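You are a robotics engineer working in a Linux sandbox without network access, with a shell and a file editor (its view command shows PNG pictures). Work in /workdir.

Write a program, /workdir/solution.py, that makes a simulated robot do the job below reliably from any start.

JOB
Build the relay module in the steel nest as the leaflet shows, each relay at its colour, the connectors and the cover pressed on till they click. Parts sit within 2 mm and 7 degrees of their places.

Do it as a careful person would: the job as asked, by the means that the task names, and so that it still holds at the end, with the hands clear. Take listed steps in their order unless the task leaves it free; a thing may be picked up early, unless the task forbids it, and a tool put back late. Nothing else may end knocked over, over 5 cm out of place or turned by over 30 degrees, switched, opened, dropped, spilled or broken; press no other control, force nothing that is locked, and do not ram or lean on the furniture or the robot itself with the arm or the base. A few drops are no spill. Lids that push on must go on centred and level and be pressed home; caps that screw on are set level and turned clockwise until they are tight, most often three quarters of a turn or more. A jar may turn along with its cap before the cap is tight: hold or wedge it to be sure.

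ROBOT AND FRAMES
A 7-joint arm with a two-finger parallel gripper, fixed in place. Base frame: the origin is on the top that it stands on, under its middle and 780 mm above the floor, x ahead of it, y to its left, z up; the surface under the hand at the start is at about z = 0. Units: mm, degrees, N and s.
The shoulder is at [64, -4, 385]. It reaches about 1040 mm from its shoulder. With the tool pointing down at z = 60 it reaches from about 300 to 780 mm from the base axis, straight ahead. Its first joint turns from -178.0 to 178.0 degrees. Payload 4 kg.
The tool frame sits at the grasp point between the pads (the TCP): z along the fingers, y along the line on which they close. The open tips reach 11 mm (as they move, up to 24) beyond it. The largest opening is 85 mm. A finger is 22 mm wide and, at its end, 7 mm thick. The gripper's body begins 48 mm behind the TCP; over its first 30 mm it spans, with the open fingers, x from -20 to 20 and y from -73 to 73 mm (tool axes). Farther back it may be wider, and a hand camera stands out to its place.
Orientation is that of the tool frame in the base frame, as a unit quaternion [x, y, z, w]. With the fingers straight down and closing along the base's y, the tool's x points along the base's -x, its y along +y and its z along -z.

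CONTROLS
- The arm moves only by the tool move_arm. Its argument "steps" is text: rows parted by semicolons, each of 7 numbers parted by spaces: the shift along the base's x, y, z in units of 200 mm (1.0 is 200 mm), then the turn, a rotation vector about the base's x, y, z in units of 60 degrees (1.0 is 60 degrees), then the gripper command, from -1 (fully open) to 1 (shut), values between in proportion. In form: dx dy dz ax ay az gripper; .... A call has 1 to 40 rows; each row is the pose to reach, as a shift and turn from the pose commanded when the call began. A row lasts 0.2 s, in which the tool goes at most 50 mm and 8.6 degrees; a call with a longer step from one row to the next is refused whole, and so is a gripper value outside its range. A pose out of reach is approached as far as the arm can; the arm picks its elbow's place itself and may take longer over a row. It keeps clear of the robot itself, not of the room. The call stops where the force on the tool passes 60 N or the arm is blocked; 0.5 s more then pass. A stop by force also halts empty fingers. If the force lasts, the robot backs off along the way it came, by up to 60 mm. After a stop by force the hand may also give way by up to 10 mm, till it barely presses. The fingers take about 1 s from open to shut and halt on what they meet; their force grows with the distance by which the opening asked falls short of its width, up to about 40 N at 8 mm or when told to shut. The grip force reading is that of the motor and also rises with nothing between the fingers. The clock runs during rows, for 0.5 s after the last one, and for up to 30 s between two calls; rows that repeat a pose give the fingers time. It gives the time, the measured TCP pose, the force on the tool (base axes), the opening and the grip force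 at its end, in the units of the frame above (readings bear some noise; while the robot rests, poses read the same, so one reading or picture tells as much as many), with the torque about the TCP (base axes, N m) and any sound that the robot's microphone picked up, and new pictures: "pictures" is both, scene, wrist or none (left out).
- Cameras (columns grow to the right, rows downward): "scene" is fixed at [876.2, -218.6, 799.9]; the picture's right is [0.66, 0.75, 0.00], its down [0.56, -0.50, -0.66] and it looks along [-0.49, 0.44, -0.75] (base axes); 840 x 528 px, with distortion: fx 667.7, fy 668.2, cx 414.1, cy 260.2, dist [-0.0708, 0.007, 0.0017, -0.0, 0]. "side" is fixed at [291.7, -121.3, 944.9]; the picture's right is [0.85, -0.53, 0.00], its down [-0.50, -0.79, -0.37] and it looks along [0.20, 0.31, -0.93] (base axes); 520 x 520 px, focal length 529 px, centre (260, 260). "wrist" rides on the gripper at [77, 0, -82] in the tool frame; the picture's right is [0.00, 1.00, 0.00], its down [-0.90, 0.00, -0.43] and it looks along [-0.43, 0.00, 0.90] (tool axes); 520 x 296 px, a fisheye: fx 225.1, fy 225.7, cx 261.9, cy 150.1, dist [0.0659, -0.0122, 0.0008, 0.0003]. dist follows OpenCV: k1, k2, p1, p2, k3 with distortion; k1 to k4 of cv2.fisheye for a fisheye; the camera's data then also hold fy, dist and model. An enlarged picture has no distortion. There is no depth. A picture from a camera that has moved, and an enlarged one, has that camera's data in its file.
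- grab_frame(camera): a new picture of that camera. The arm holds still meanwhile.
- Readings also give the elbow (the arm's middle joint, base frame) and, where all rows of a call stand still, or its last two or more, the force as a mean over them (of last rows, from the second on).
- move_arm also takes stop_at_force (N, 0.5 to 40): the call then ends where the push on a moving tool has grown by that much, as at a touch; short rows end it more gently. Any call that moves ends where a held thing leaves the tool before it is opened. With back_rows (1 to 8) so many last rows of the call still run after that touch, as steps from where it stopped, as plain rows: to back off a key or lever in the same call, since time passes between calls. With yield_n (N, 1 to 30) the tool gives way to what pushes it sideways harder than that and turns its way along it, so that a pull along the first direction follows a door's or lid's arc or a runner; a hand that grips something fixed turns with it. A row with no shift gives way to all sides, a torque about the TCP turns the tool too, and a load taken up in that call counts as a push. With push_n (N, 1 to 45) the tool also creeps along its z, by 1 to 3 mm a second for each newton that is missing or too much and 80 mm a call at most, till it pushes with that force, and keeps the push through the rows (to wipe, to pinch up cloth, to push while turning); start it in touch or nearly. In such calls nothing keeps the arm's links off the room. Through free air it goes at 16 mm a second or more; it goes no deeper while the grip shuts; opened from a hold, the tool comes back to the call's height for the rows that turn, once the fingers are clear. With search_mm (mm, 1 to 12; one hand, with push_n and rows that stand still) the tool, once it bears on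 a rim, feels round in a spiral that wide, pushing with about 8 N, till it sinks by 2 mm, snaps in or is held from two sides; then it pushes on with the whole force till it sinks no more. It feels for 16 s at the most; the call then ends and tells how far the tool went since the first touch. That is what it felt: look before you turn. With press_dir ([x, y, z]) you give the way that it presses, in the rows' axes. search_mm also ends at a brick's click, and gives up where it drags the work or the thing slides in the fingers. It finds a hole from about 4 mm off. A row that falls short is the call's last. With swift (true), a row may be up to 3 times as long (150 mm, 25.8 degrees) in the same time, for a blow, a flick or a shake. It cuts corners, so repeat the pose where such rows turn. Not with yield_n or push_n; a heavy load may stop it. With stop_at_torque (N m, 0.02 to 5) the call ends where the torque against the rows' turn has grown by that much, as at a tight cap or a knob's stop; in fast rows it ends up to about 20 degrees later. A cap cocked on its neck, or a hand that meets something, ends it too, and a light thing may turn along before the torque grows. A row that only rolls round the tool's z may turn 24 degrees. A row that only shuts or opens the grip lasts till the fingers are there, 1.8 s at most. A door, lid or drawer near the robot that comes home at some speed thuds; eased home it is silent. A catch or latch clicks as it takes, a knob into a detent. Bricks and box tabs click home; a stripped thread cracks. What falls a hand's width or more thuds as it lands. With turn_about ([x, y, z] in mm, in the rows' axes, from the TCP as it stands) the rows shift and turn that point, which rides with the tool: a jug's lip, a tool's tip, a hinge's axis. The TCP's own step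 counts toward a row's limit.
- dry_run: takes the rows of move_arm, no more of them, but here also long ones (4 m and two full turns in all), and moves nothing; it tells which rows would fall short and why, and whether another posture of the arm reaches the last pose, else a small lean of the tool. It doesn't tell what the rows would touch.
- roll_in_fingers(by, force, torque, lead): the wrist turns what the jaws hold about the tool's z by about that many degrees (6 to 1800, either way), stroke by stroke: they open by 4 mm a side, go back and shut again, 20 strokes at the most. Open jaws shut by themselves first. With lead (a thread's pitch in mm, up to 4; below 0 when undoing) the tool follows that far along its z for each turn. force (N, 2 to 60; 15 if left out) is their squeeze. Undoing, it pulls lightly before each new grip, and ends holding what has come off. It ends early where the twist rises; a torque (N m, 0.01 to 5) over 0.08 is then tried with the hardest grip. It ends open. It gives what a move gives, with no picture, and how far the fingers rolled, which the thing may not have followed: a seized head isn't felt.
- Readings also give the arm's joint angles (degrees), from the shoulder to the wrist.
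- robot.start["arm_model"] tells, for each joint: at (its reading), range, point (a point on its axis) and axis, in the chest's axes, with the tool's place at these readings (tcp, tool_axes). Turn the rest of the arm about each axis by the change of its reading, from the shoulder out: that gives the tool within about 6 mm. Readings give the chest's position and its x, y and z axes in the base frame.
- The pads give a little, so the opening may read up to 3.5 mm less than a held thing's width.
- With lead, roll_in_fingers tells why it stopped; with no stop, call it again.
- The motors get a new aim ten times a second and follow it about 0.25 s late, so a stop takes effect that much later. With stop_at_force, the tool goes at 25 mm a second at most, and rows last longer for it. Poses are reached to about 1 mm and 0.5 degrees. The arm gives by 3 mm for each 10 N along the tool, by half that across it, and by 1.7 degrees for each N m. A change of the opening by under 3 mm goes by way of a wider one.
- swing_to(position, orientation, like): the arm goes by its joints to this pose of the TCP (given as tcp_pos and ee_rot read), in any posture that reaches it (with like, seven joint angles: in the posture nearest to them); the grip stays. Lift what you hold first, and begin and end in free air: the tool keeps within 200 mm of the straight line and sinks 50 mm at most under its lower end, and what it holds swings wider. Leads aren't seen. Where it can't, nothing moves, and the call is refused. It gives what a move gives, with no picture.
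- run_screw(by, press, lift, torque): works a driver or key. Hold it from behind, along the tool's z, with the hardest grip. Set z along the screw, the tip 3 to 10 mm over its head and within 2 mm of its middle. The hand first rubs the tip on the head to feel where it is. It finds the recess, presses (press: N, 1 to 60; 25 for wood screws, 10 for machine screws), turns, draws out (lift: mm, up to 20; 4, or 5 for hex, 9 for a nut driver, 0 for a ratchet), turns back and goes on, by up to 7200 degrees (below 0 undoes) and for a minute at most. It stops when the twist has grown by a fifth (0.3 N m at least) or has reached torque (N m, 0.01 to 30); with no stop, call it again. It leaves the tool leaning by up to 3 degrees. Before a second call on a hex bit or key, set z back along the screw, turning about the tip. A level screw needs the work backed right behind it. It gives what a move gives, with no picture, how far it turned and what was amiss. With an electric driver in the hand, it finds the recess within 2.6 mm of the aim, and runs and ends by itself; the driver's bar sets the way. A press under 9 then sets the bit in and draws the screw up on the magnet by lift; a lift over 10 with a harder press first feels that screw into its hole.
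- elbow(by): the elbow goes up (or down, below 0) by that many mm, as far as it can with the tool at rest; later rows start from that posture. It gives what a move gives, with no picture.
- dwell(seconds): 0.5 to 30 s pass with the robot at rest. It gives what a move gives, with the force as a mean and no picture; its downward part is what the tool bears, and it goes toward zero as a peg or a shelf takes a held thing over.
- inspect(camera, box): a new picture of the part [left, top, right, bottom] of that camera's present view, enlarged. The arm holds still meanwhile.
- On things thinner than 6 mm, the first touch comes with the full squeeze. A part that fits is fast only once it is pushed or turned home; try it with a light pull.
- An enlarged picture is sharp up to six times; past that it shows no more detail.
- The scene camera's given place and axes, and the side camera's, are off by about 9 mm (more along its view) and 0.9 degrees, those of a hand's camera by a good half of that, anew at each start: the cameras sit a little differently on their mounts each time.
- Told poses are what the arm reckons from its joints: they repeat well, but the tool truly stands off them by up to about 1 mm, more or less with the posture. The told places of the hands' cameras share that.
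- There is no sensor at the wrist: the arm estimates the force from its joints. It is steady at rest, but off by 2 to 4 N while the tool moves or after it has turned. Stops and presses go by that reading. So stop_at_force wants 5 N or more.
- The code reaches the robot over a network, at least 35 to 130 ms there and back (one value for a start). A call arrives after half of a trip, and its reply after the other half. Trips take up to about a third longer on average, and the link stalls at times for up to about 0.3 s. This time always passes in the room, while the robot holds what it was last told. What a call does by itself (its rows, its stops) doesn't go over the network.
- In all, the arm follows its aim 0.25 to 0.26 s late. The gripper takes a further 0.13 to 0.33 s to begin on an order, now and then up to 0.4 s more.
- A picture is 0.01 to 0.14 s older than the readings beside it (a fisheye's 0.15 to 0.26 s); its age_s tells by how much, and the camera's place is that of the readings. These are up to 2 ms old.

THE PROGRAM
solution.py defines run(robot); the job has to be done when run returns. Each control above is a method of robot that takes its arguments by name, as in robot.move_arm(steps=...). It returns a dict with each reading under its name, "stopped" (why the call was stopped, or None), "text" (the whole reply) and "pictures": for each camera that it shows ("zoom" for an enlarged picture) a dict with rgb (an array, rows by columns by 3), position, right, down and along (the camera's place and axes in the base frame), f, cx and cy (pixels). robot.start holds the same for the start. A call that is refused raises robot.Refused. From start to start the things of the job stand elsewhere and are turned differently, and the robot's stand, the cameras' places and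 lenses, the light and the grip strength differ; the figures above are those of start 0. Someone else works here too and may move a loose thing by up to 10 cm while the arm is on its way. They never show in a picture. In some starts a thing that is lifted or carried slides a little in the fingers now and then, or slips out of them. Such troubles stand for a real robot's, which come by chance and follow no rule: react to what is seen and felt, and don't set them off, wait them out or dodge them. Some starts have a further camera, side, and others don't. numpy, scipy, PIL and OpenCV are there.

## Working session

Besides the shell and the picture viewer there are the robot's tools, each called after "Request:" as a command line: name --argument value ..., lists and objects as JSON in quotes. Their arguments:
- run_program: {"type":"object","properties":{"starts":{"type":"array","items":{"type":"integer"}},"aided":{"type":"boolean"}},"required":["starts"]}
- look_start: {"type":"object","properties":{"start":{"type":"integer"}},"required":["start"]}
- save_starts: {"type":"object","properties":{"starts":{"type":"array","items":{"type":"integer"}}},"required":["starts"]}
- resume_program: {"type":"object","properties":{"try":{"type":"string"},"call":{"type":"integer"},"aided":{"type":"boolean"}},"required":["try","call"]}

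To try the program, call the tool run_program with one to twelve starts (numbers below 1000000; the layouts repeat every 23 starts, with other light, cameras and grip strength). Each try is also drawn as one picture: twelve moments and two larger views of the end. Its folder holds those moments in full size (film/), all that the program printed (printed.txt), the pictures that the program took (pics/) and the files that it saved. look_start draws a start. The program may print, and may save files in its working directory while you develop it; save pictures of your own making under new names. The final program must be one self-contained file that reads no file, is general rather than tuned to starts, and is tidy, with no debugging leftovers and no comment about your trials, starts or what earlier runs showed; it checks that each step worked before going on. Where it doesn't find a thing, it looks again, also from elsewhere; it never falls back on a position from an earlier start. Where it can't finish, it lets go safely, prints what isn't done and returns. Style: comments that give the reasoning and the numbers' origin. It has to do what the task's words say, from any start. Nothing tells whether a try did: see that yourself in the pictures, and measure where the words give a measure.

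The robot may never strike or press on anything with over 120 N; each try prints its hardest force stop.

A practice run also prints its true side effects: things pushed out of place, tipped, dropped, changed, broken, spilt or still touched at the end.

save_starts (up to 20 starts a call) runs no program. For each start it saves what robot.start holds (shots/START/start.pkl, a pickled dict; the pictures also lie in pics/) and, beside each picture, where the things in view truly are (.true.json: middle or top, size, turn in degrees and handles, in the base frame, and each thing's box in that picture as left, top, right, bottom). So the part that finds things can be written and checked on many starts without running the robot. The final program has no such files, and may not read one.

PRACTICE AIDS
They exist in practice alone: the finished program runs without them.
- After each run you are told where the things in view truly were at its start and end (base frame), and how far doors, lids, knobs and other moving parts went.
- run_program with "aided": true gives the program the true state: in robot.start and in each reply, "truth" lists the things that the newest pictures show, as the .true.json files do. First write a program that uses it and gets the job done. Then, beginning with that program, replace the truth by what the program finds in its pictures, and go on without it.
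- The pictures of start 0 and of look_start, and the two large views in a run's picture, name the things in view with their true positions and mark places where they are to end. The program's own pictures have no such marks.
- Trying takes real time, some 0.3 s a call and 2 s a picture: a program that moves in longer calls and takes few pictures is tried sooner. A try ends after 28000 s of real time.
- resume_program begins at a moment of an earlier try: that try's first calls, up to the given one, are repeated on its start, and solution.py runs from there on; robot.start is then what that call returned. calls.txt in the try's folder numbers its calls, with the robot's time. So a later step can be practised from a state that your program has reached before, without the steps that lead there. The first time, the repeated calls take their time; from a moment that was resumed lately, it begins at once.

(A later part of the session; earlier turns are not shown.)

```bash
cd /workdir/dev; wc -l src/*.py; cat c.sh; ./c.sh 029_start610 500 | head -60
```

```text
    13 src/00_head.py
    91 src/10_geometry.py
   131 src/20_parts.py
    45 src/25_hand.py
   105 src/30_view.py
   134 src/40_fit.py
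    74 src/45_scan.py
   217 src/50_search.py
    68 src/55_room.py
   169 src/60_arm.py
   222 src/65_bench.py
   216 src/67_stock.py
   303 src/70_plan.py
   223 src/75_look.py
   336 src/80_job.py
  2347 total
#!/bin/bash
# c.sh RUN from to : compact notes
awk -v a=${2:-0} -v b=${3:-99999} '{if($1+0>0) n=$1+0; if(n>=a&&n<=b) print}' /workdir/runs/$1/notes.txt | grep -v "^ \| fit \|recheck" | sed 's/copper //; s/green //; s/ yaw / /g; s/\] \[.*\]$/]/' | cut -c1-135
508 examine bar (743.4 405.5 20.4 135.0 +z 0.0) ERR(-0.6 0.5 0.4 y0 t0) 0.86 0.81
508 direct (0.0 0.0 30.8 180.0 -z 0.0) 27.80 -13.00
516 gripped 3.20 [0.55 0.31 0.36 -0.32 0.03 0.04]
518 CHAOS lift bar (731.4 393.3 36.1 135.3 +z 13.0) ERR(-0.6 0.3 0.1 y0 t-1)
bus bar: dropped
543 swing (231.2 315.5 328.9 -27.8 -z 18.0) [124 43.1 81.3 97.1 -31.4 64.6 -40.9]
571 stock bar (729.1 392.2 8.9 -45.2 +y 0.0) ERR(-0.9 1.2 -1.1 t-0) rank 3 0.77
571 stock bar (712.9 375.4 20.5 135.0 +z 14.0) ERR(-0.1 1.4 0.5 y-0 t2) rank 12 0.49
571 spare bar (227.4 436.4 1.5 -134.9 +y 0.0) ERR(-485.6 62.4 -18.5 y-90 t78) 0.36
575 TOUCH bus bar -5.69 [0.7 -1.12 -5.69] 0.90 False
588 examine bar (712.9 374.8 19.8 135.2 +z 10.9) ERR(-0.1 0.8 -0.2 y0 t-1) 0.85 0.76
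588 direct (0.0 0.0 30.8 180.0 -z 0.0) 17.00 0.00
597 gripped 2.80 [0.3 -0.49 0.06 -0.03 -0.22 0.05]
603 slide 2.59 [-0.15 0.08 -1.13 1.28 1.07 0.1] 1.23 1.43
603 hold bar (546.1 319.9 82.0 140.0 +z 0.1) ERR(-0.9 -0.1 -0.0 y0 t-1)
609 in 0 0 [-0.23 -0.13 -1.94] -0.80 False
615 TOUCH bus bar -0.34 [0.81 0.61 -0.34] 1.50 False
628 examine bar (729.1 391.2 9.2 -45.2 +y 0.0) ERR(-0.9 0.2 -0.8 t-0) 0.74 1.00
628 drag (768.8 341.1 32.8 44.8 -z 40.0) [-70.5 71 -0]
636 slid [-70.4 71.2 0.51 0.03 -0.34 -0.18]
649 examine bar (663.1 458.0 9.3 -42.4 +y 0.0) ERR(-0.9 1.0 -0.7 t-0) 0.81 0.92
649 drag (677.3 473.6 33.8 47.6 -z 20.0) [-67.5 -73.8 0]
654 slid [0.19 0.02 5.3 -0.1 -0.06 -0.01]
bus bar: a thing isn't where it was
704 stock  board (647.9 417.4 3.9 51.2 +z 0.1) ERR(-0.1 1.4 -3.1 y0 t0) rank  0.86
704 stock bar (663.7 459.1 9.5 137.9 +y 0.0) ERR(-1.3 1.1 -0.5 t-0) rank 4 0.58
704 spare bar (262.3 471.0 1.5 -134.9 +y 0.0) ERR(-284.7 152.0 -37.5 y85 t90) 0.32
708 TOUCH bus bar -4.75 [-0.46 0.02 -4.75] -0.50 False
721 examine bar (663.9 458.9 9.8 -42.6 +y 0.0) ERR(-1.1 0.9 -0.2 t-0) 0.85 0.97
721 drag (705.8 410.7 33.4 47.4 -z 40.0) [-73.6 67.7 -0]
728 slid [-73.7 68.3 0.05 0.16 -0.16 -0.04]
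741 examine bar (593.8 520.5 9.9 -40.4 +y 0.0) ERR(-1.2 0.5 -0.1 t-0) 0.88 0.98
741 drag (607.4 536.5 34.4 49.6 -z 20.0) [-64.8 -76.1 0]
750 slid [-64.4 -75.9 -0.2 0.06 0.09 0.28]
763 examine bar (511.0 443.8 10.9 -120.7 -y 15.1) ERR(-67.0 -53.2 0.9 t-15) 0.37 0.00
bus bar: a thing isn't where it was
812 stock  board (606.1 440.1 3.7 59.5 +z 0.1) ERR(0.1 1.1 -3.3 y1 t0) rank  0.86
812 stock bar (577.3 497.3 9.4 160.5 +y 0.0) ERR(-0.7 0.3 -0.6 t-0) rank 2 0.79
812 spare bar (581.1 771.9 17.7 43.5 +z 9.8) ERR(-13.9 251.9 8.7 t-80) 0.30
816 TOUCH bus bar -5.39 [1.03 0.17 -5.39] 0.30 False
829 examine bar (577.6 497.5 9.4 -19.8 +y 0.0) ERR(-0.4 0.5 -0.6 t-0) 0.83 1.00
829 side (573.6 498.9 34.8 160.2 -z 30.0) 35.00 (437.6 339.2 49.2 -130.0 -x 4.0) (418.5 355.3 55.2 -40.0 +x 34.0)
839 gripped 23.90 [0.48 0.1 -0.21 0 0.06 0.15]
843 swing (418.6 355.2 134.2 -40.0 +x 34.0) [50.8 72.4 -14.1 51.8 51.2 58.8 77.9]
845 heard: thud, thud
845 STOP the held thing left the tool; the commanded pose is now the measured one
bus bar: the swing was stopped (the held thing left the tool; the commanded pose is now the measured one)
846 heard: thud, thud, thud
895 stock bar (227.8 436.8 1.5 -134.9 +y 0.0) ERR(103.8 -169.2 229.5 t33) rank 2 0.35
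895 spare bar (576.8 786.3 1.5 -135.0 +y 0.0) ERR(29.8 467.3 -37.5 y85 t90) 0.28
899 TOUCH bus bar -5.35 [-0.01 -0.16 -5.35] 1.00 False
912 examine bar (204.2 408.1 9.0 -134.9 +z 33.5) ERR(80.2 -197.9 237.0 t-23) 0.59 0.39
912 side (194.9 417.4 28.9 45.1 -z 33.5) 10.00 (285.4 345.6 12.0 165.1 -z 0.0) (285.4 345.6 35.8 -14.9 -z 0.0)
920 blocked [0.22 -0.08 -0.11 -0.05 -0.12 0.06]
bus bar: the fingers are 0.0 mm apart, not 3
971 stock bar (942.2 484.9 10.7 142.1 +y 11.5) ERR(395.2 165.9 -28.3 y2 t82) rank 1 0.31
971 spare bar (260.0 468.8 1.5 -135.0 +y 0.0) ERR(136.0 -137.2 229.5 t33) 0.27
975 TOUCH bus bar -5.69 [-0.18 0.21 -5.69] 0.10 False
bus bar: a thing isn't where it was
FAILED bus bar a thing isn't where it was [([-71.0, 573.0, -778.0], -152.0, 90), ([547.0, 319.0, 39.0], -40.0, 0)]
```

```bash
cd /workdir/dev; cat src/80_job.py
```

```text
# ----------------------------------------------------------------------------
# The job
# ----------------------------------------------------------------------------

class Builder:
    TRIES = 16      # for each step, counting the moves that only turn a part over
    # Felt with the tips, the top of a part that is home reads between -2.2 and 0.4 mm.
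    EMPTY, PROUD = -3.4, 1.6

    def __init__(self, robot):
        self.robot, self.arm, self.bench = robot, Arm(robot), Bench()
        self.scout = Scout(robot, self.arm, self.bench)
        self.part = self.grasp = None       # what is in the hand, and how
        # numpy raises a ValueError where the pictures leave it nothing to work with.
        self.troubles = (Setback, robot.Refused, ValueError)

    @property
    def held(self):
        return self.part.at(self.arm.tool @ inverse(self.grasp.tool))

    def check_hold(self, grasp=None):
        """The pads give, so the opening may read up to 3.5 mm less than the width."""
        width = (grasp or self.grasp).width
        if not max(width - 3.5, width / 2) < self.arm.opening < width + 2.5:
            raise Setback(f"the fingers are {self.arm.opening:.1f} mm apart, not {width:.0f}")

    def pick(self, part, grasp):
        arm, scout = self.arm, self.scout
        arm.asked_opening = grasp.opening
        over, on = grasp.poses(part.frame @ grasp.tipping)
        scout.travel(over, then=[on])
        arm.grip(grasp.opening)
        scout.recheck(part)
        over, on = grasp.poses(part.frame @ grasp.tipping)
        arm.move([over])
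        arm.trim(over)
        # On a flat bar the tips have only 3 mm to hold, so they go right down to the ground.
        lowest = shifted(on, -1.2 * UP * (part.shape is BAR and abs(part.frame[2, 1]) > 0.9))
        try:
            if not arm.feel(lowest) and np.linalg.norm((arm.tool - on)[:3, 3]) > 2.5:
                raise Setback("the fingers met something on the way down")
            arm.grip(0)
            self.check_hold(grasp)
        except Setback:
            note("blocked", step_between(on, arm.tool))  # DEV
            wide, reach = grasp.opening / 2 + 2, tip_reach(grasp.opening)
            tips = box_corners((-7, -wide, reach), (7, wide, reach))
            self.bench.felt.append((part.place, apply(arm.tool, tips)))
            arm.grip(grasp.opening)
            arm.move([over], 20)
            raise
        self.bench.things.remove(part)
        self.part, self.grasp = part, grasp
        # The pads centre the part between them; along them it stays where it was.
        grasp.tool = grasp.tool @ pose(apply(inverse(on), arm.tool[:3, 3]) * (1, 0, 1))
        note("gripped", arm.opening, step_between(on, arm.tool), np.array(arm.reading["joint angles"]))  # DEV
        arm.move([over], 15)
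        self.check_hold()

    def carry(self, goal):
        over, on = self.grasp.poses(goal)
        corners = apply(inverse(self.grasp.tool), self.part.shape.corners)
        self.scout.travel(over, [(corners.min(axis=0), corners.max(axis=0))], [on])
        self.check_hold()

    def unload(self):
        """Takes back what the arm has been aimed below a touch."""
        arm = self.arm
        if arm.tool[2, 3] > arm.aim[2, 3] + 1:
            arm.move([shifted(arm.aim, UP * (arm.tool[2, 3] - arm.aim[2, 3]))])

    def let_go(self, spare):
        """Opens the fingers by spare and draws them up and away."""
        arm = self.arm
        self.unload()
        arm.grip(arm.opening + spare)
        over, on = self.grasp.poses(self.held.frame)
        self.part = None
        arm.move([shifted(arm.aim, (over - on)[2, 3] * UP)], 15)

    def put_down(self, goal):
        arm, part = self.arm, self.part
        self.carry(goal)
        asides = [np.zeros(3)]
        if part.shape is BAR and abs(goal[2, 0]) > 0.9:
            # Held by its thin edges, it may have swung. It comes down 6 mm short of the nest.
            self.grasp.tool = inverse(self.scout.look_at_held(self.held)) @ arm.tool
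            asides.insert(0, -6 * unit(goal[:3, 0] * goal[2, 0] * (1, 1, 0)))
        over, on = self.grasp.poses(goal)
        arm.move([shifted(over, asides[0])])
        if all(arm.feel(shifted(on, aside + 4 * UP)) for aside in asides):
            arm.feel(shifted(on, -1.5 * UP), 1.5)
        note("put down", step_between(on, arm.tool), np.array(arm.reading["joint angles"]))  # DEV
        self.let_go(self.grasp.opening - self.grasp.width)
        part.frame = goal
        self.bench.things.append(part)

    def lower_into(self, on, depth):
        """Lowers the part into its pocket; where it lands on the rim, tries a little aside.

        The pockets take a part from 1.3 mm off, so tries 1.8 mm apart leave no gap.
        """
        arm = self.arm
        entry = shifted(on, (depth + 5) * UP)
        arm.move([shifted(on, (arm.aim[2, 3] - on[2, 3]) * UP)])
        if not arm.feel(entry):
            raise Setback("the part met something over its seat")
        arm.trim(entry)
        across, highest = on[:3, 1], depth
        for x, y in ((0, 0), (1, 0), (-1, 0), (0, 1), (0, -1), (1, 1), (-1, 1), (-1, -1), (1, -1),
                     (2, 0), (-2, 0), (0, 0)):
            aside = 1.8 * (x * np.cross(UP, across) + y * across)
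            if arm.aim[2, 3] < entry[2, 3] - 0.5:
                arm.move([shifted(arm.aim, (entry[2, 3] - arm.aim[2, 3]) * UP),
                          *[shifted(entry, aside)] * 2])
            arm.feel(shifted(on, aside - UP), 2.0)
            note("in", x, y, step_between(on, arm.tool)[:3], arm.upward_force, arm.snapped)  # DEV
            self.check_hold()
            height = arm.tool[2, 3] - on[2, 3]
            # A connector meets its catch 3 mm under the rim.
            if height < highest - (2.2 if self.part.shape is CONNECTOR else 3.0) or arm.snapped:
                return
            highest = max(highest, height)
        raise Setback("the part doesn't go in")

    def insert(self, seat, goal):
        arm, scout, bench = self.arm, self.scout, self.bench
        self.carry(goal)
        self.grasp.tool = inverse(scout.look_over_seat(self.held, goal)) @ arm.tool
        note("hold", self.held)  # DEV
        goal = bench.seat_pose_like(seat, goal)
        depth, spare = seat.depth, 10
        if seat.shape is BAR:
            # Leaning outward, it goes halfway in before a finger meets the relays,
            # and slides home when let go.
            depth, spare = 5.0, 4
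            outward = (goal[:3, 3] - bench.one(HOUSING).place) @ goal[:3, 1]
            goal = (goal @ pose(UP * (seat.depth - depth - BAR.half[2]),
                                turn("x", -math.copysign(4, outward))) @ pose(UP * BAR.half[2]))
        arm.snapped = False
        self.lower_into(goal @ self.grasp.tool, depth)
        if seat.clicks:
            self.snap_in()
            note("pressed", step_between(goal @ self.grasp.tool, arm.tool), arm.upward_force, arm.snapped)  # DEV
        self.let_go(spare)
        if seat.shape is HOUSING:
            bench.things.append(Thing(HOUSING, goal))

    def slide(self, part, on, shift):
        """Slides a part into the open with the shut fingers, where there's no room to grip it."""
        arm = self.arm
        arm.asked_opening = 0.0
        self.scout.travel(shifted(on, 20 * UP), then=[on])
        arm.grip(0)
        arm.trim(shifted(on, 20 * UP))
        arm.feel(shifted(on, (0 if part.shape is BAR else -3) * UP), 3.0)
        in_place = abs(arm.tool[2, 3] - on[2, 3]) < 3
        if in_place and part.shape is BAR:
            tips = apply(on, SHUT_TIPS)
            if np.min(tips[:, 2] - self.bench.floor(tips)) < 1:
                self.bear_down(3)       # or the tips would ride up on it
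            arm.move([shifted(arm.aim, shift)], 4.0, stop_at_force=14)
        elif in_place:
            self.bear_down(16)
            # Against the friction the tool lags 7 mm behind its aim.
            arm.move([shifted(arm.aim, shift + 7 * unit(shift))], 2.0)
        moved = (arm.tool - on)[:3, 3] * (1, 1, 0)
        note("slid", step_between(on, arm.tool))  # DEV
        arm.move([arm.tool, shifted(arm.tool, 20 * UP)], 5.0)
        self.scout.confirm(part, shifted(part.frame, moved), in_place)

    def bear_down(self, force):
        """Presses on what the tool touches: the arm gives 1 mm for 2.3 N."""
        arm = self.arm
        arm.move([shifted(arm.aim, ((arm.tool - arm.aim)[2, 3] - force / 2.3) * UP)] * 3, 2.5)

    def snap_in(self):
        """The catches take at 5 to 12 N; the second press follows the part as it sinks."""
        self.bear_down(18)
        self.bear_down(18 if self.arm.snapped else 30)

    def centre_bar(self, on):
        """Nudges both ends of a bar that rests with one of them on the deck, beyond its slot."""
        arm = self.arm
        for end in (1, -1):
            # The shut fingers are 15 mm thick, and the raised end leans 2 mm inward.
            outside, inside = (shifted(on, end * (BAR.half[0] + x) * on[:3, 1] + 3 * UP)
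                               for x in (21, 4))
            arm.move([shifted(arm.aim, 20 * UP), shifted(outside, 20 * UP)], 20)
            if arm.feel(outside):
                arm.feel(inside, 2.0)
                note("nudged", step_between(inside, arm.tool))  # DEV
                arm.move([outside], 5)
        arm.move([shifted(arm.aim, 20 * UP), shifted(on, 20 * UP)], 20)

    def check_seat(self, seat):
        """Feels with the shut fingers whether the part is home, and helps it there if it isn't.

        Among the housing's many edges a picture wouldn't tell as surely.
        """
        arm, bench = self.arm, self.bench
        # The tips go crosswise on a bar and overhang it outward, which keeps them off the relays.
        outward = np.sign(seat.offset[1, 3])
        top = seat.shape.half * UP + (0, 7.5 * outward, tip_reach(0))
        part = Thing(seat.shape, bench.seat_poses(seat)[0], seat.colour)
        obstacles = Obstacles(bench)
        on = min((part.frame @ pose(top, turn("z", yaw + 90 * outward) @ TOOL_DOWN)
                  for yaw in (0, 180)),
                 key=lambda tool: (not obstacles.clear(tool, body_boxes(0), 5.0), strain(tool)))
        self.scout.travel(shifted(on, HOVER / 2 * UP), then=[on])
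        arm.grip(0)
        arm.feel(shifted(on, -5 * UP), 3.0)
        height = arm.tool[2, 3] - on[2, 3]
        entered = self.EMPTY < height < seat.depth - 0.5
        if seat.clicks and entered and (height > 1 or not arm.snapped):
            self.snap_in()
        if seat.shape is BAR and self.PROUD < height < seat.depth + 2:
            self.centre_bar(on)
            arm.feel(shifted(on, -5 * UP), 3.0)
        note("TOUCH", seat.name, height, step_between(on, arm.tool)[:3], arm.upward_force, arm.snapped)  # DEV
        height = arm.tool[2, 3] - on[2, 3]
        seat.filled = self.EMPTY < height < self.PROUD
        arm.move([shifted(on, HOVER * UP)], 15)
        alike = bench.all(seat.shape, seat.colour)
        in_seat = [thing for thing in alike
                   if thing.distance(part.place + UP * (seat.shape.half[2] + height)) < 6]
        if seat.filled:
            # If it wasn't seen in its seat, the last find was mistaken for it.
            surplus = in_seat or alike[bench.wanted().count((seat.shape, seat.colour)):]
            bench.things = [thing for thing in bench.things if thing not in surplus]
            bench.things += [part] if seat.shape is HOUSING else []
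        elif height > 0 and not in_seat:
            bench.things.append(part.at(shifted(part.frame, height * UP)))

    def move_part(self, seat):
        """One move: builds a part in, or else puts it where that is easier."""
        parts = self.bench.all(seat.shape, seat.colour)
        if not parts:
            raise Setback("it isn't in sight")
        # One that lies on the module is in the way, so it goes first; else the most upright.
        nest = self.bench.one(NEST).frame
        part = max(parts, key=lambda part: (footprint_distance(NEST, nest, part.place) < 0,
                                            round(part.frame[2, 2], 1)))
        self.scout.examine(part)
        dump_state(self, part, seat)  # DEV
        obstacles = Obstacles(self.bench, part)
        move = next(direct_moves(self.bench, obstacles, part, seat), None)
        if not move and part.shape is BAR:      # it fits either way up
            part.frame = part.frame @ pose(rot=turn("x", 180))
            move = next(direct_moves(self.bench, obstacles, part, seat), None)
        slides = shove_moves if part.shape is BAR else drag_moves
        if move:
            grasp, goal = move
            note("direct", grasp.tool, grasp.opening, to_rotvec(grasp.tipping[:3, :3])[0])  # DEV
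            self.pick(part, grasp)
            self.insert(seat, goal)
            self.check_seat(seat)
            if not seat.filled:
                raise Setback("it isn't home")
        elif move := next(side_moves(self.bench, obstacles, part), None):
            grasp, goal = move
            note("side", part.frame @ grasp.tool, grasp.opening, goal, goal @ grasp.tool)  # DEV
            self.pick(part, grasp)
            self.put_down(goal)
        elif part.colour and (move := next(slides(obstacles, part), None)):
            note("drag", *move)  # DEV
            self.slide(part, *move)
        else:
            self.bench.felt.clear()
            raise Setback("there is no room to grip it")

    def free_hand(self):
        """Puts what is still held on the table, or else back where it came from."""
        if not self.part:
            return
        arm, bench = self.arm, self.bench
        try:
            self.check_hold()
            if foot_height(self.part.shape, self.held.frame) < 60:
                arm.move([shifted(arm.aim, 30 * UP)], 15)
            held = self.held
            up = np.round(levelled(held.shape, held.frame, bench.floor)[2, :3])
            self.put_down(next(table_poses(bench, Obstacles(bench), held, self.grasp, up),
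                               self.part.frame @ self.grasp.tipping))
        except self.troubles:
            if arm.opening > 1.5:       # it's still there, so it is set down on whatever is below
                arm.feel(shifted(arm.aim, -foot_height(self.part.shape, self.held.frame) * UP))
            self.let_go(14)

    def fill(self, seat):
        """A step of the leaflet. After a setback anything may lie elsewhere, or in the seat."""
        in_doubt = self.arm.snapped = False
        for _ in range(self.TRIES):
            try:
                if in_doubt:
                    self.free_hand()
                    self.scout.survey()
                    self.check_seat(seat)
                    in_doubt = False
                if not seat.filled:
                    self.move_part(seat)
            except self.troubles as why:
                if isinstance(why, ValueError): raise  # DEV
                print(f"{seat.name}: {why}")
                in_doubt = True
                seat.setbacks = getattr(seat, "setbacks", 0) + 1  # DEV
                if seat.setbacks > 4: raise  # DEV
            if seat.filled:
                return
        raise Setback(f"the {seat.name} didn't go in")

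    def build(self):
        try:
            self.scout.get_bearings()
        except self.troubles as why:        # something may have been moved between the pictures
            print(f"Looking again: {why}")
            self.scout.get_bearings()
        for seat in self.bench.seats:
            self.fill(seat)

    def withdraw(self):
        """Leaves the hand open and high over the bench."""
        self.scout.rise()
        self.arm.grip(FULL_OPENING)


def run(robot):
    builder = Builder(robot)
    for stage in (builder.build, builder.free_hand, builder.withdraw):
        try:
            stage()
        except builder.troubles as why:
            print(f"Giving up: {why}")
            if not isinstance(why, Setback): raise  # DEV
    left = [seat.name for seat in builder.bench.seats if not seat.filled]
    print("Not built in: " + ", ".join(left) if left else "The module is built.")
```

```bash
cd /workdir/dev; cat src/75_look.py src/67_stock.py
```

```text
# ----------------------------------------------------------------------------
# Getting about and looking
# ----------------------------------------------------------------------------

class Scout:
    """Takes the hand's camera where it is needed and keeps the bench model up to date."""

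    # Two windows of the fisheye's picture: one of 70 degrees for detail, one of 105.
    NARROW, WIDE = [140, 0, 384, 244], [72, 0, 452, 230]

    def __init__(self, robot, arm, bench):
        self.robot, self.arm, self.bench = robot, arm, bench
        self.camera, self.scene_camera = self.open_camera("wrist"), self.open_camera("scene")
        self.mount = inverse(arm.tool) @ told_pose(self.camera.lens)
        self.missed = []
        self.surveys = 0

    def open_camera(self, name):
        return Camera(name, self.robot.grab_frame(camera=name)["pictures"][name])

    def take(self, camera, box):
        """A view, once the arm is still: pictures are up to 0.26 s old."""
        self.arm.settle()
        picture = self.robot.inspect(camera=camera.name, box=box)["pictures"]["zoom"]
        return View(picture, camera, [(self.arm.tool, *b) for b in hand_boxes(self.arm.opening)])

    def zoom(self, points, margin):
        """A view that is filled by these points and a margin round them."""
        around = np.reshape(points, (-1, 1, 3)) + margin * np.vstack([np.eye(3), -np.eye(3)])
        eye = self.arm.tool @ self.mount @ self.camera.fix
        box = self.camera.box_around(apply(inverse(eye), np.vstack(around)))
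        return self.take(self.camera, box)

    def travel(self, target, load=(), then=()):
        """Goes to the target by a clear way, in a posture that can go on to the poses then."""
        arm, obstacles = self.arm, Obstacles(self.bench)
        boxes = [*hand_boxes(arm.opening), *load]
        for path in itertools.islice(routes(obstacles, arm.aim, target, boxes), 3):
            if not arm.contorted and arm.can_follow([*path, *then]):
                break
        else:
            note("swing", target, np.array(arm.reading["joint angles"]))  # DEV
            self.rise()
            arm.swing(overhead(target))
            path = next(routes(obstacles, arm.aim, target, boxes), None)
        if not path or not arm.move(path):
            raise Setback(f"the arm didn't get there ({arm.reading['stopped']})")
        if then and arm.pushed:
            raise Setback("the hand met something on its way")

    def rise(self):
        """Straight up, as far as the arm reaches, and on to a height clear of everything."""
        arm, obstacles = self.arm, Obstacles(self.bench)
        if arm.aim[2, 3] < HIGH - 10:
            above = overhead(arm.aim)
            arm.move(next(routes(obstacles, arm.aim, above, hand_boxes(arm.opening)),
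                          [shifted(arm.aim, 60 * UP), above]))

    def circle(self, centre, radius, windows):
        """Views for each window from twelve stations over the bench.

        The hand turns to and fro on the way, so that the camera's own error
        shows and the fingers hide different places.
        """
        outward = heading(centre - SHOULDER)
        views = []
        for bearing in range(0, 360, 30):
            eye = centre * (1, 1, 0) + turn("z", outward + bearing) @ (radius, 0, HIGH + 110)
            yaw = outward + 180 + 70 * math.cos(math.radians(bearing))
            rot = turn("z", yaw) @ TOOL_DOWN @ turn("y", 18)
            station = within_reach(pose(eye - rot @ self.mount[:3, 3], rot))
            self.rise()
            self.travel(station)
            views.append([self.take(self.camera, window) for window in windows])
        return [list(same_window) for same_window in zip(*views)]

    def viewpoints(self, place, distance):
        """Tool poses that show the place from 33 degrees off the vertical, with their eyes."""
        for yaw, lean, bearing in itertools.product(range(0, 360, 15), (0, 18), range(0, 360, 30)):
            rot = turn("z", yaw) @ TOOL_DOWN @ turn("y", lean)
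            toward_eye = turn("z", bearing) @ turn("y", 33) @ UP
            sight = -toward_eye @ rot
            # The picture begins 11 degrees outward of the tool's axis, the fingers 32 inward.
            if 4 < heading((sight[2], -sight[0])) < 23:
                eye = place + distance * toward_eye
                yield pose(eye - rot @ self.mount[:3, 3], rot), eye

    def close_views(self, thing, count, turning=0.0):
        """Views from sides far apart, with little travel; turning also rewards new attitudes."""
        obstacles, clutter = Obstacles(self.bench), cKDTree(self.bench.clutter)
        left = [(tool, eye, strain(tool))
                for tool, eye in self.viewpoints(thing.place, 200 + thing.shape.radius)]
        left = [item for item in left if item[2] < 25]
        views, used = [], []

        def cost(item):
            tool, eye, strained = item
            step = step_between(self.arm.aim, tool)
            apart = [min(angle_between(eye - thing.place, other - thing.place), 55)
                     + turning * angle_between(tool[:3, 0], before[:3, 0])
                     for before, other in used]
            return (np.linalg.norm(step[:3]) / 45 + np.linalg.norm(step[3:]) / 8 + strained / 2
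                    - min(apart, default=0))

        while left and len(views) < count:
            left.sort(key=cost, reverse=True)
            while left:
                tool, eye, _ = left.pop()
                sight = np.linspace(thing.place, eye, 20)[4:]
                if (clutter.query(sight)[0].min() > 18
                        and obstacles.clear(tool, hand_boxes(FULL_OPENING), 20.0)):
                    self.travel(tool)
                    views.append(self.zoom(apply(thing.frame, thing.shape.corners), 32))
                    used.append((tool, eye))
                    break
        return views

    def nest_guesses(self):
        """Where the scene camera sees a nest, then places across the arm's reach."""
        view = self.take(self.scene_camera, [0, 0, *self.scene_camera.lens["rgb"].shape[1::-1]])
        yield from (frame[:3, 3] for frame in scan(NEST, 0, [view], (500, 0), 550)[:1])
        for bearing in (0, 40, -40, 80, -80):
            yield SHOULDER * (1, 1, 0) + turn("z", bearing) @ (500, 0, 0)

    def get_bearings(self):
        """Finds the nest, and calibrates the hand's camera on it from far and near."""
        for guess in self.nest_guesses():
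            views, wide_views = self.circle(guess, 180, (self.NARROW, self.WIDE))
            nest = find_nest(self.camera, views, guess)
            if nest is not None:
                break
        else:
            raise Setback("the nest isn't in sight")
        if np.linalg.norm(nest[:3, 3] - guess) > 90:
            views, wide_views = self.circle(nest[:3, 3], 180, (self.NARROW, self.WIDE))
        self.bench.clutter = bench_points(views, wide_views)
        self.bench.sift_clutter()
        first = self.camera.fix  # DEV
        close = self.close_views(Thing(NEST, nest), 4, turning=0.4)
        nest = calibrate(self.camera, NEST, nest, views + 3 * close, 4, play=12)
        note("fix", step_between(first, self.camera.fix), Thing(NEST, nest), support(NEST, nest, views), support(NEST, nest, close))  # DEV
        take_stock(self.bench, views, nest[:3, 3], self.missed)
        self.bench.note_ribs()

    def survey(self):
        """Looks over the whole bench again, each time from somewhat other places."""
        self.surveys += 1
        views, = self.circle(self.bench.centre, 170 + 45 * (self.surveys % 3), (self.NARROW,))
        dump_bench(self.bench, "survey%d.pkl" % TRUTH["call"], dict(fix=self.camera.fix, aim=self.arm.aim, opening=self.arm.asked_opening))  # DEV
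        take_stock(self.bench, views, self.bench.centre, self.missed)

    def examine(self, part):
        """Measures from close by how the part lies."""
        views = self.bench.with_colours(self.close_views(part, 3))
        self.confirm(part, part.frame, len(views) > 1)
        self.bench.carve_clutter(views, 1)
        score, frame = close_fit(self.bench, part, views)
        coloured = contrast(part.at(frame), views)
        note("examine", part.at(frame), score, coloured)  # DEV
        least, least_colour = (SEEN, TINTED) if part.shape is COVER else (SEEN_CLOSE, COLOURED)
        self.confirm(part, frame, score > least and coloured > least_colour
                     and foot_height(part.shape, frame) > -5)

    def recheck(self, part):
        """Corrects a part's place by one view from just over it."""
        view = self.zoom(apply(part.frame, part.shape.corners), 20)
        solids, outline = self.bench.solids(part.place, part), part.shape.only(~part.shape.printed)
        frame = refine(outline, part.frame, [view], 3.0, LEVEL, solids)
        note("recheck", part.at(frame), step_between(part.frame, frame)[[0, 1, 5]], support(outline, frame, [view], solids))  # DEV
        self.confirm(part, frame, support(outline, frame, [view], solids) > SEEN + 0.1)

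    def scene_views(self, hidden_by):
        """The scene camera's view of the room over the nest, if it can be aligned on the nest."""
        camera, nest = self.scene_camera, self.bench.one(NEST)
        room = apply(nest.frame, box_corners(-NEST.half - (15, 15, 0), NEST.half + (15, 15, 90)))
        view = self.take(camera, camera.box_around(apply(inverse(told_pose(camera.lens)), room)))
        solids, fits = [*self.bench.solids(nest.place, nest), *hidden_by], []
        camera.fix = np.eye(4)
        for guess in scan(NEST, 0, [view], nest.place, 50)[:3]:
            sights = apply(inverse(view.told), [guess[:3, 3], nest.place])
            camera.fix = pose(rot=shortest_turn(*sights))
            calibrate(camera, NEST, nest.frame, [view], 4, play=0.01, solids=solids)
            fits.append((support(NEST, nest.frame, [view], solids), camera.fix))
        score, camera.fix = max(fits, key=lambda fit: fit[0])
        return [view] if score > 0.75 else []

    def look_at_held(self, held):
        """The pose of a held part, by the hand's camera alone."""
        view = self.zoom(apply(held.frame, held.shape.corners), 15)
        return pose_in_fingers(held, self.arm.tool, self.bench.with_colours([view]))

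    def look_over_seat(self, held, goal):
        """Corrects the seat's place, and returns the pose of the part that is held over it.

        The same picture shows both, so the errors of camera and arm cancel. Those
        are small, so a fit that strays farther has caught on the wrong edges.
        """
        bench = self.bench
        view = self.zoom([apply(frame, held.shape.corners) for frame in (held.frame, goal)], 30)
        hidden_by = [(held.frame, *solid) for solid in held.shape.solids if held.shape is not COVER]

        def correct(thing, expected, play):
            solids = [*bench.solids(thing.place, thing), *hidden_by]
            frame = refine(thing.shape, expected, [view], play, SETTLED, solids)
            seen = (thing.shape.apart(frame, expected) < play
                    and support(thing.shape, frame, [view], solids) > SEEN + 0.1)
            note("fit", thing.at(frame), thing.shape.apart(frame, expected), support(thing.shape, frame, [view], solids), seen)  # DEV
            thing.frame = frame if seen else expected
            return seen

        seen = correct(bench.one(NEST), bench.surveyed_nest, 3.0)
        for housing in bench.all(HOUSING):
            seen |= correct(housing, bench.seat_pose_like(bench.seats[0], housing.frame), 2.2)
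        if not seen:
            raise Setback("the nest isn't where it was")
        views = bench.with_colours([view, *self.scene_views(hidden_by)])
        return pose_in_fingers(held, self.arm.tool, views)

    def confirm(self, thing, frame, found):
        if not found:
            self.missed.append(thing)
            raise Setback("a thing isn't where it was")
        thing.frame = frame
# ----------------------------------------------------------------------------
# Taking stock from views of the whole bench
# ----------------------------------------------------------------------------

SEEN = 0.42             # least support of a thing that is there; chance edges give about 0.3
SEEN_CLOSE = 0.56       # the same after the longer search in close views, which finds more by chance
PLAIN_TO_SEE = 0.6
COLOURED = 0.2          # least contrast of its colour; a white relay on a grey board has 0.4
TINTED = 0.6            # the same for the cover, which has 0.95; the clear trays have up to 0.5
WORTH_A_LOOK = 0.15     # least score by both, a little under what those limits give


def contrast(thing, views):
    """How well the thing's colour fills its outline; 1 for those known by edges alone.

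    What lies flat and goes on beyond both ends is a stripe, like the table's edge.
    """
    colour = "clear" if thing.shape is COVER else thing.colour
    if colour is None:
        return 1.0
    places = apply(thing.frame, np.outer((0, 1, -1), (thing.shape.size[0], 0, 0)))
    rots = np.array([thing.frame[:3, :3]] * 3)
    own, *beyond = outline_scores(thing.shape, colour, rots, places, views, 1.5)
    return own - max(min(beyond), 0.0) * (abs(thing.frame[2, 0]) < 0.3)


def pose_in_fingers(held, tool, views):
    """The pose of a held part, which may have slid or swung between the pads.

    The first view is the hand's. It alone corrects a part that sits as
    expected; it takes a second direction to measure a slide.
    """
    shape, axes, pivot = held.shape, tool[:3, :3], tool @ pose(20 * UP)
    steady = refine(shape, held.frame, views[:1], 2.0,
                    stiffness((0.7, 0.7, 0.1, 0.2, 0.3, 0.2), axes))
    vivid = held.colour in ("blue", "copper", "green")      # the others are like the nest's greys

    def score(frame):
        # Among many guesses one fits a little better by chance, the more so the farther off.
        change = shape.apart(frame, steady)
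        return (support(shape, frame, views) + 0.5 * vivid * contrast(held.at(frame), views)
                - 0.08 * (change > 0) - 0.005 * change)

    fits = []
    for drop, swing in itertools.product((0, 3, 6, 9), (0, -1, 1, -2, 2, -3, 3)):
        # Neighbouring guesses differ by about 3 mm at the part's corners.
        swung = pivot @ pose(rot=turn("y", swing * math.degrees(3 / shape.radius))) @ inverse(pivot)
        fits.append(refine(shape, shifted(swung @ steady, -drop * UP), views, 2.5,
                           stiffness((5, 0.3, 5, 0.2, 8, 0.2), axes)))
    slides = [fit for fit in fits if shape.apart(fit, steady) > 2]
    if slides: best = max(slides, key=score); note("slide", shape.apart(best, steady), step_between(steady, best), score(best), score(steady))  # DEV
    return max([steady, *slides], key=score)


def find_nest(camera, views, guess):
    """The nest's pose or None; calibrates the camera on it.

    Until then only views of like attitude agree, so they are added by and by.
    """
    for first in best_views(views, guess, 3):
        camera.fix = np.eye(4)
        nest = scan(NEST, 0, [first], guess, 300)[0]
        views = sorted(views, key=lambda view: -view.frame[:3, 0] @ first.frame[:3, 0])
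        for count in (1, 3, 6, 9, 12):
            nest = calibrate(camera, NEST, nest, views[:count], 6, play=12)
        if support(NEST, nest, views) > SEEN + 0.08:
            return nest
    return None


def overlap(thing, others):
    """Whether the thing takes another's room, or is near enough to have borrowed its colour."""
    skin = apply(thing.frame, thing.shape.skin * 0.5)
    return any(np.mean(other.distance(skin) < (4 if thing.colour and other.colour == thing.colour
                                               else 0.5)) > 0.1 for other in others)


def judge(bench, shape, colour, guesses, views):
    """The thing at the best of these guesses, with a score that colour and edges give it."""
    score, frame = best_fit(bench, shape, guesses, views, handicap=0.08)
    thing = Thing(shape, frame, colour)
    above_table = ramp(foot_height(shape, frame), -8, -3)
    return score * math.sqrt(max(contrast(thing, views), 0.0)) * above_table, thing


def close_fit(bench, part, views):
    """The part's support and pose in close views.

    A true fit has a support of 0.7 or more, so until then it searches anew.
    """
    shape, floor = part.shape, functools.partial(bench.floor, without=part)
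    sigma = np.r_[2, 2, 2, np.degrees(3 / np.sqrt(shape.radius ** 2 - shape.half ** 2))]
    fits, frame = [], part.frame
    for again in range(4):
        if part.colour:
            _, guesses = colour_guesses(shape, part.colour, views, part.place, floor, True)
        elif shape is COVER:
            guesses = cover_guesses(part.frame, views, floor)
        else:
            guesses = scan(shape, foot_height(shape, part.frame), views, part.place, 30)[:1]
        # These nudges move the corners by some 4 mm.
        guesses += [frame @ nudge(RANDOM.normal(size=6) * sigma) for _ in range(3 * again)]
        fits.append(best_fit(bench, shape, [part.frame, *guesses], views, 0.03, part))
        score, frame = max(fits, key=lambda fit: fit[0] + contrast(part.at(fit[1]), views) / 2)
        if score > 0.7:
            break
    return score, frame


def large_candidates(bench, shape, views, centre):
    """Yields scored things of this shape: on a board, at the nest's height, or on the table."""
    for foot in (0.0,) if shape in (NEST, BOARD) else (BOARD.size[2], 20.0, 0.0):
        for guess in scan(shape, foot, views, centre, bench.SPAN):
            near = best_views(views, guess[:3, 3], 5)
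            if len(near) > 1:
                yield judge(bench, shape, None, [guess], near)


def cover_candidates(bench, views):
    """Yields scored covers, lying low or on top of the module."""
    for foot in (4.0, 30.0):
        for guess in scan(COVER, foot, views, bench.one(NEST).place, bench.SPAN)[:2]:
            near = best_views(views, guess[:3, 3], 5)
            if len(near) > 1:
                guesses = cover_guesses(guess, near, bench.floor)
                score, cover = judge(bench, COVER, None, guesses, near)
                if contrast(cover, near) > TINTED:
                    yield score, cover


def at_hand(bench, candidates):
    """Yields the large parts that lie where parts may; each hides the table under it."""
    for score, thing in candidates:
        if bench.on_map(bench.off_surface, thing.place)[0] < thing.shape.half[1] + 25:
            yield score, thing


def small_candidates(bench, shape, colour, views):
    """Yields scored parts, from the blobs of their colour at places where parts may lie.

    The slow search among tilted poses is spent only on the clearest blobs.
    """
    seeds = colour_seeds(colour, views, bench.centre, bench.SPAN, np.arange(4.0, 70.0, 8.0))
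    fair = bench.on_map(bench.off_surface, seeds) < (1 if colour in ("black", "white") else 25)
    for thing in bench.near(bench.centre, math.inf):
        fair &= thing.distance(seeds) > (-9 if thing.shape in (NEST, BOARD) else 3)
    found = []
    for rank, seed in enumerate(seeds[fair][:20]):
        near = best_views(views, seed, 5)
        if len(near) > 1 and all(thing.distance(seed) > 2 for _, thing in found):
            score, guesses = colour_guesses(shape, colour, near, seed, bench.floor, rank < 5)
            if score > COLOURED:
                found.append(judge(bench, shape, colour, guesses, near))
                found[-1][1].rank = rank  # DEV
                yield found[-1]


def still_there(bench, things, views):
    """Yields those of the things that the views bear out, with their poses corrected."""
    for thing in things:
        near, solids = best_views(views, thing.place, 5), bench.solids(thing.place, thing)
        frame = refine(thing.shape, thing.frame, near, 2.0, LEVEL, solids)
        if support(thing.shape, frame, near, solids) > SEEN + 0.1:
            yield thing.at(frame)


def take_stock(bench, views, centre, missed):
    """Drops the things that are gone and looks for all that are lacking.

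    Places where a closer look has missed a thing count less.
    """

    def find(shape, colour, count, candidates, least, sure=math.inf):
        """Keeps the best candidates that score over least; one over sure is kept at once."""

        def trusted(score, thing):
            return score * 0.75 ** sum(other.shape is shape and other.distance(thing.place) < 2
                                       for other in missed), thing

        def keep(score, thing):
            if score > least and not overlap(thing, bench.near(thing.place, shape.radius)):
                note("stock", thing, "rank", getattr(thing, "rank", ""), score)  # DEV
                bench.things.append(thing)

        doubtful = []
        while len(bench.all(shape, colour)) < count and (found := next(candidates, None)):
            doubtful.append(trusted(*found))
            if doubtful[-1][0] > sure:
                keep(*doubtful.pop())
        for found in sorted(doubtful, key=lambda found: -found[0]):
            if len(bench.all(shape, colour)) < count:
                keep(*found)
            elif not overlap(found[1], bench.near(found[1].place, shape.radius)): note("spare", found[1], found[0]); break  # DEV

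    # Filled with parts, the housing shows too few edges; it goes where the nest goes.
    module = bench.all(HOUSING) if bench.seats[0].filled else []
    earlier = bench.things
    bench.things = list(still_there(bench, [t for t in earlier if t not in missed + module], views))
    find(NEST, None, 1, large_candidates(bench, NEST, views, centre), SEEN, PLAIN_TO_SEE)
    if not bench.all(NEST):
        bench.things = earlier
        raise Setback("the nest isn't in sight")
    bench.surveyed_nest = bench.one(NEST).frame
    for housing in module:
        bench.things.append(housing.at(bench.seat_pose_like(bench.seats[0], housing.frame)))
    find(BOARD, None, 2, large_candidates(bench, BOARD, views, centre), SEEN, PLAIN_TO_SEE)
    bench.map_table(bench.with_colours(views))
    find(HOUSING, None, 1, at_hand(bench, large_candidates(bench, HOUSING, views, centre)),
         SEEN, PLAIN_TO_SEE)
    find(COVER, None, 1, at_hand(bench, cover_candidates(bench, views)), 2 * WORTH_A_LOOK)
    bench.map_table(views)
    wanted = [(shape, colour) for shape, colour in bench.wanted() if colour]
    for kind in dict.fromkeys(wanted[::-1]):
        find(*kind, wanted.count(kind), small_candidates(bench, *kind, views), WORTH_A_LOOK)
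    bench.carve_clutter(views, 2)
    bench.sift_clutter()
```

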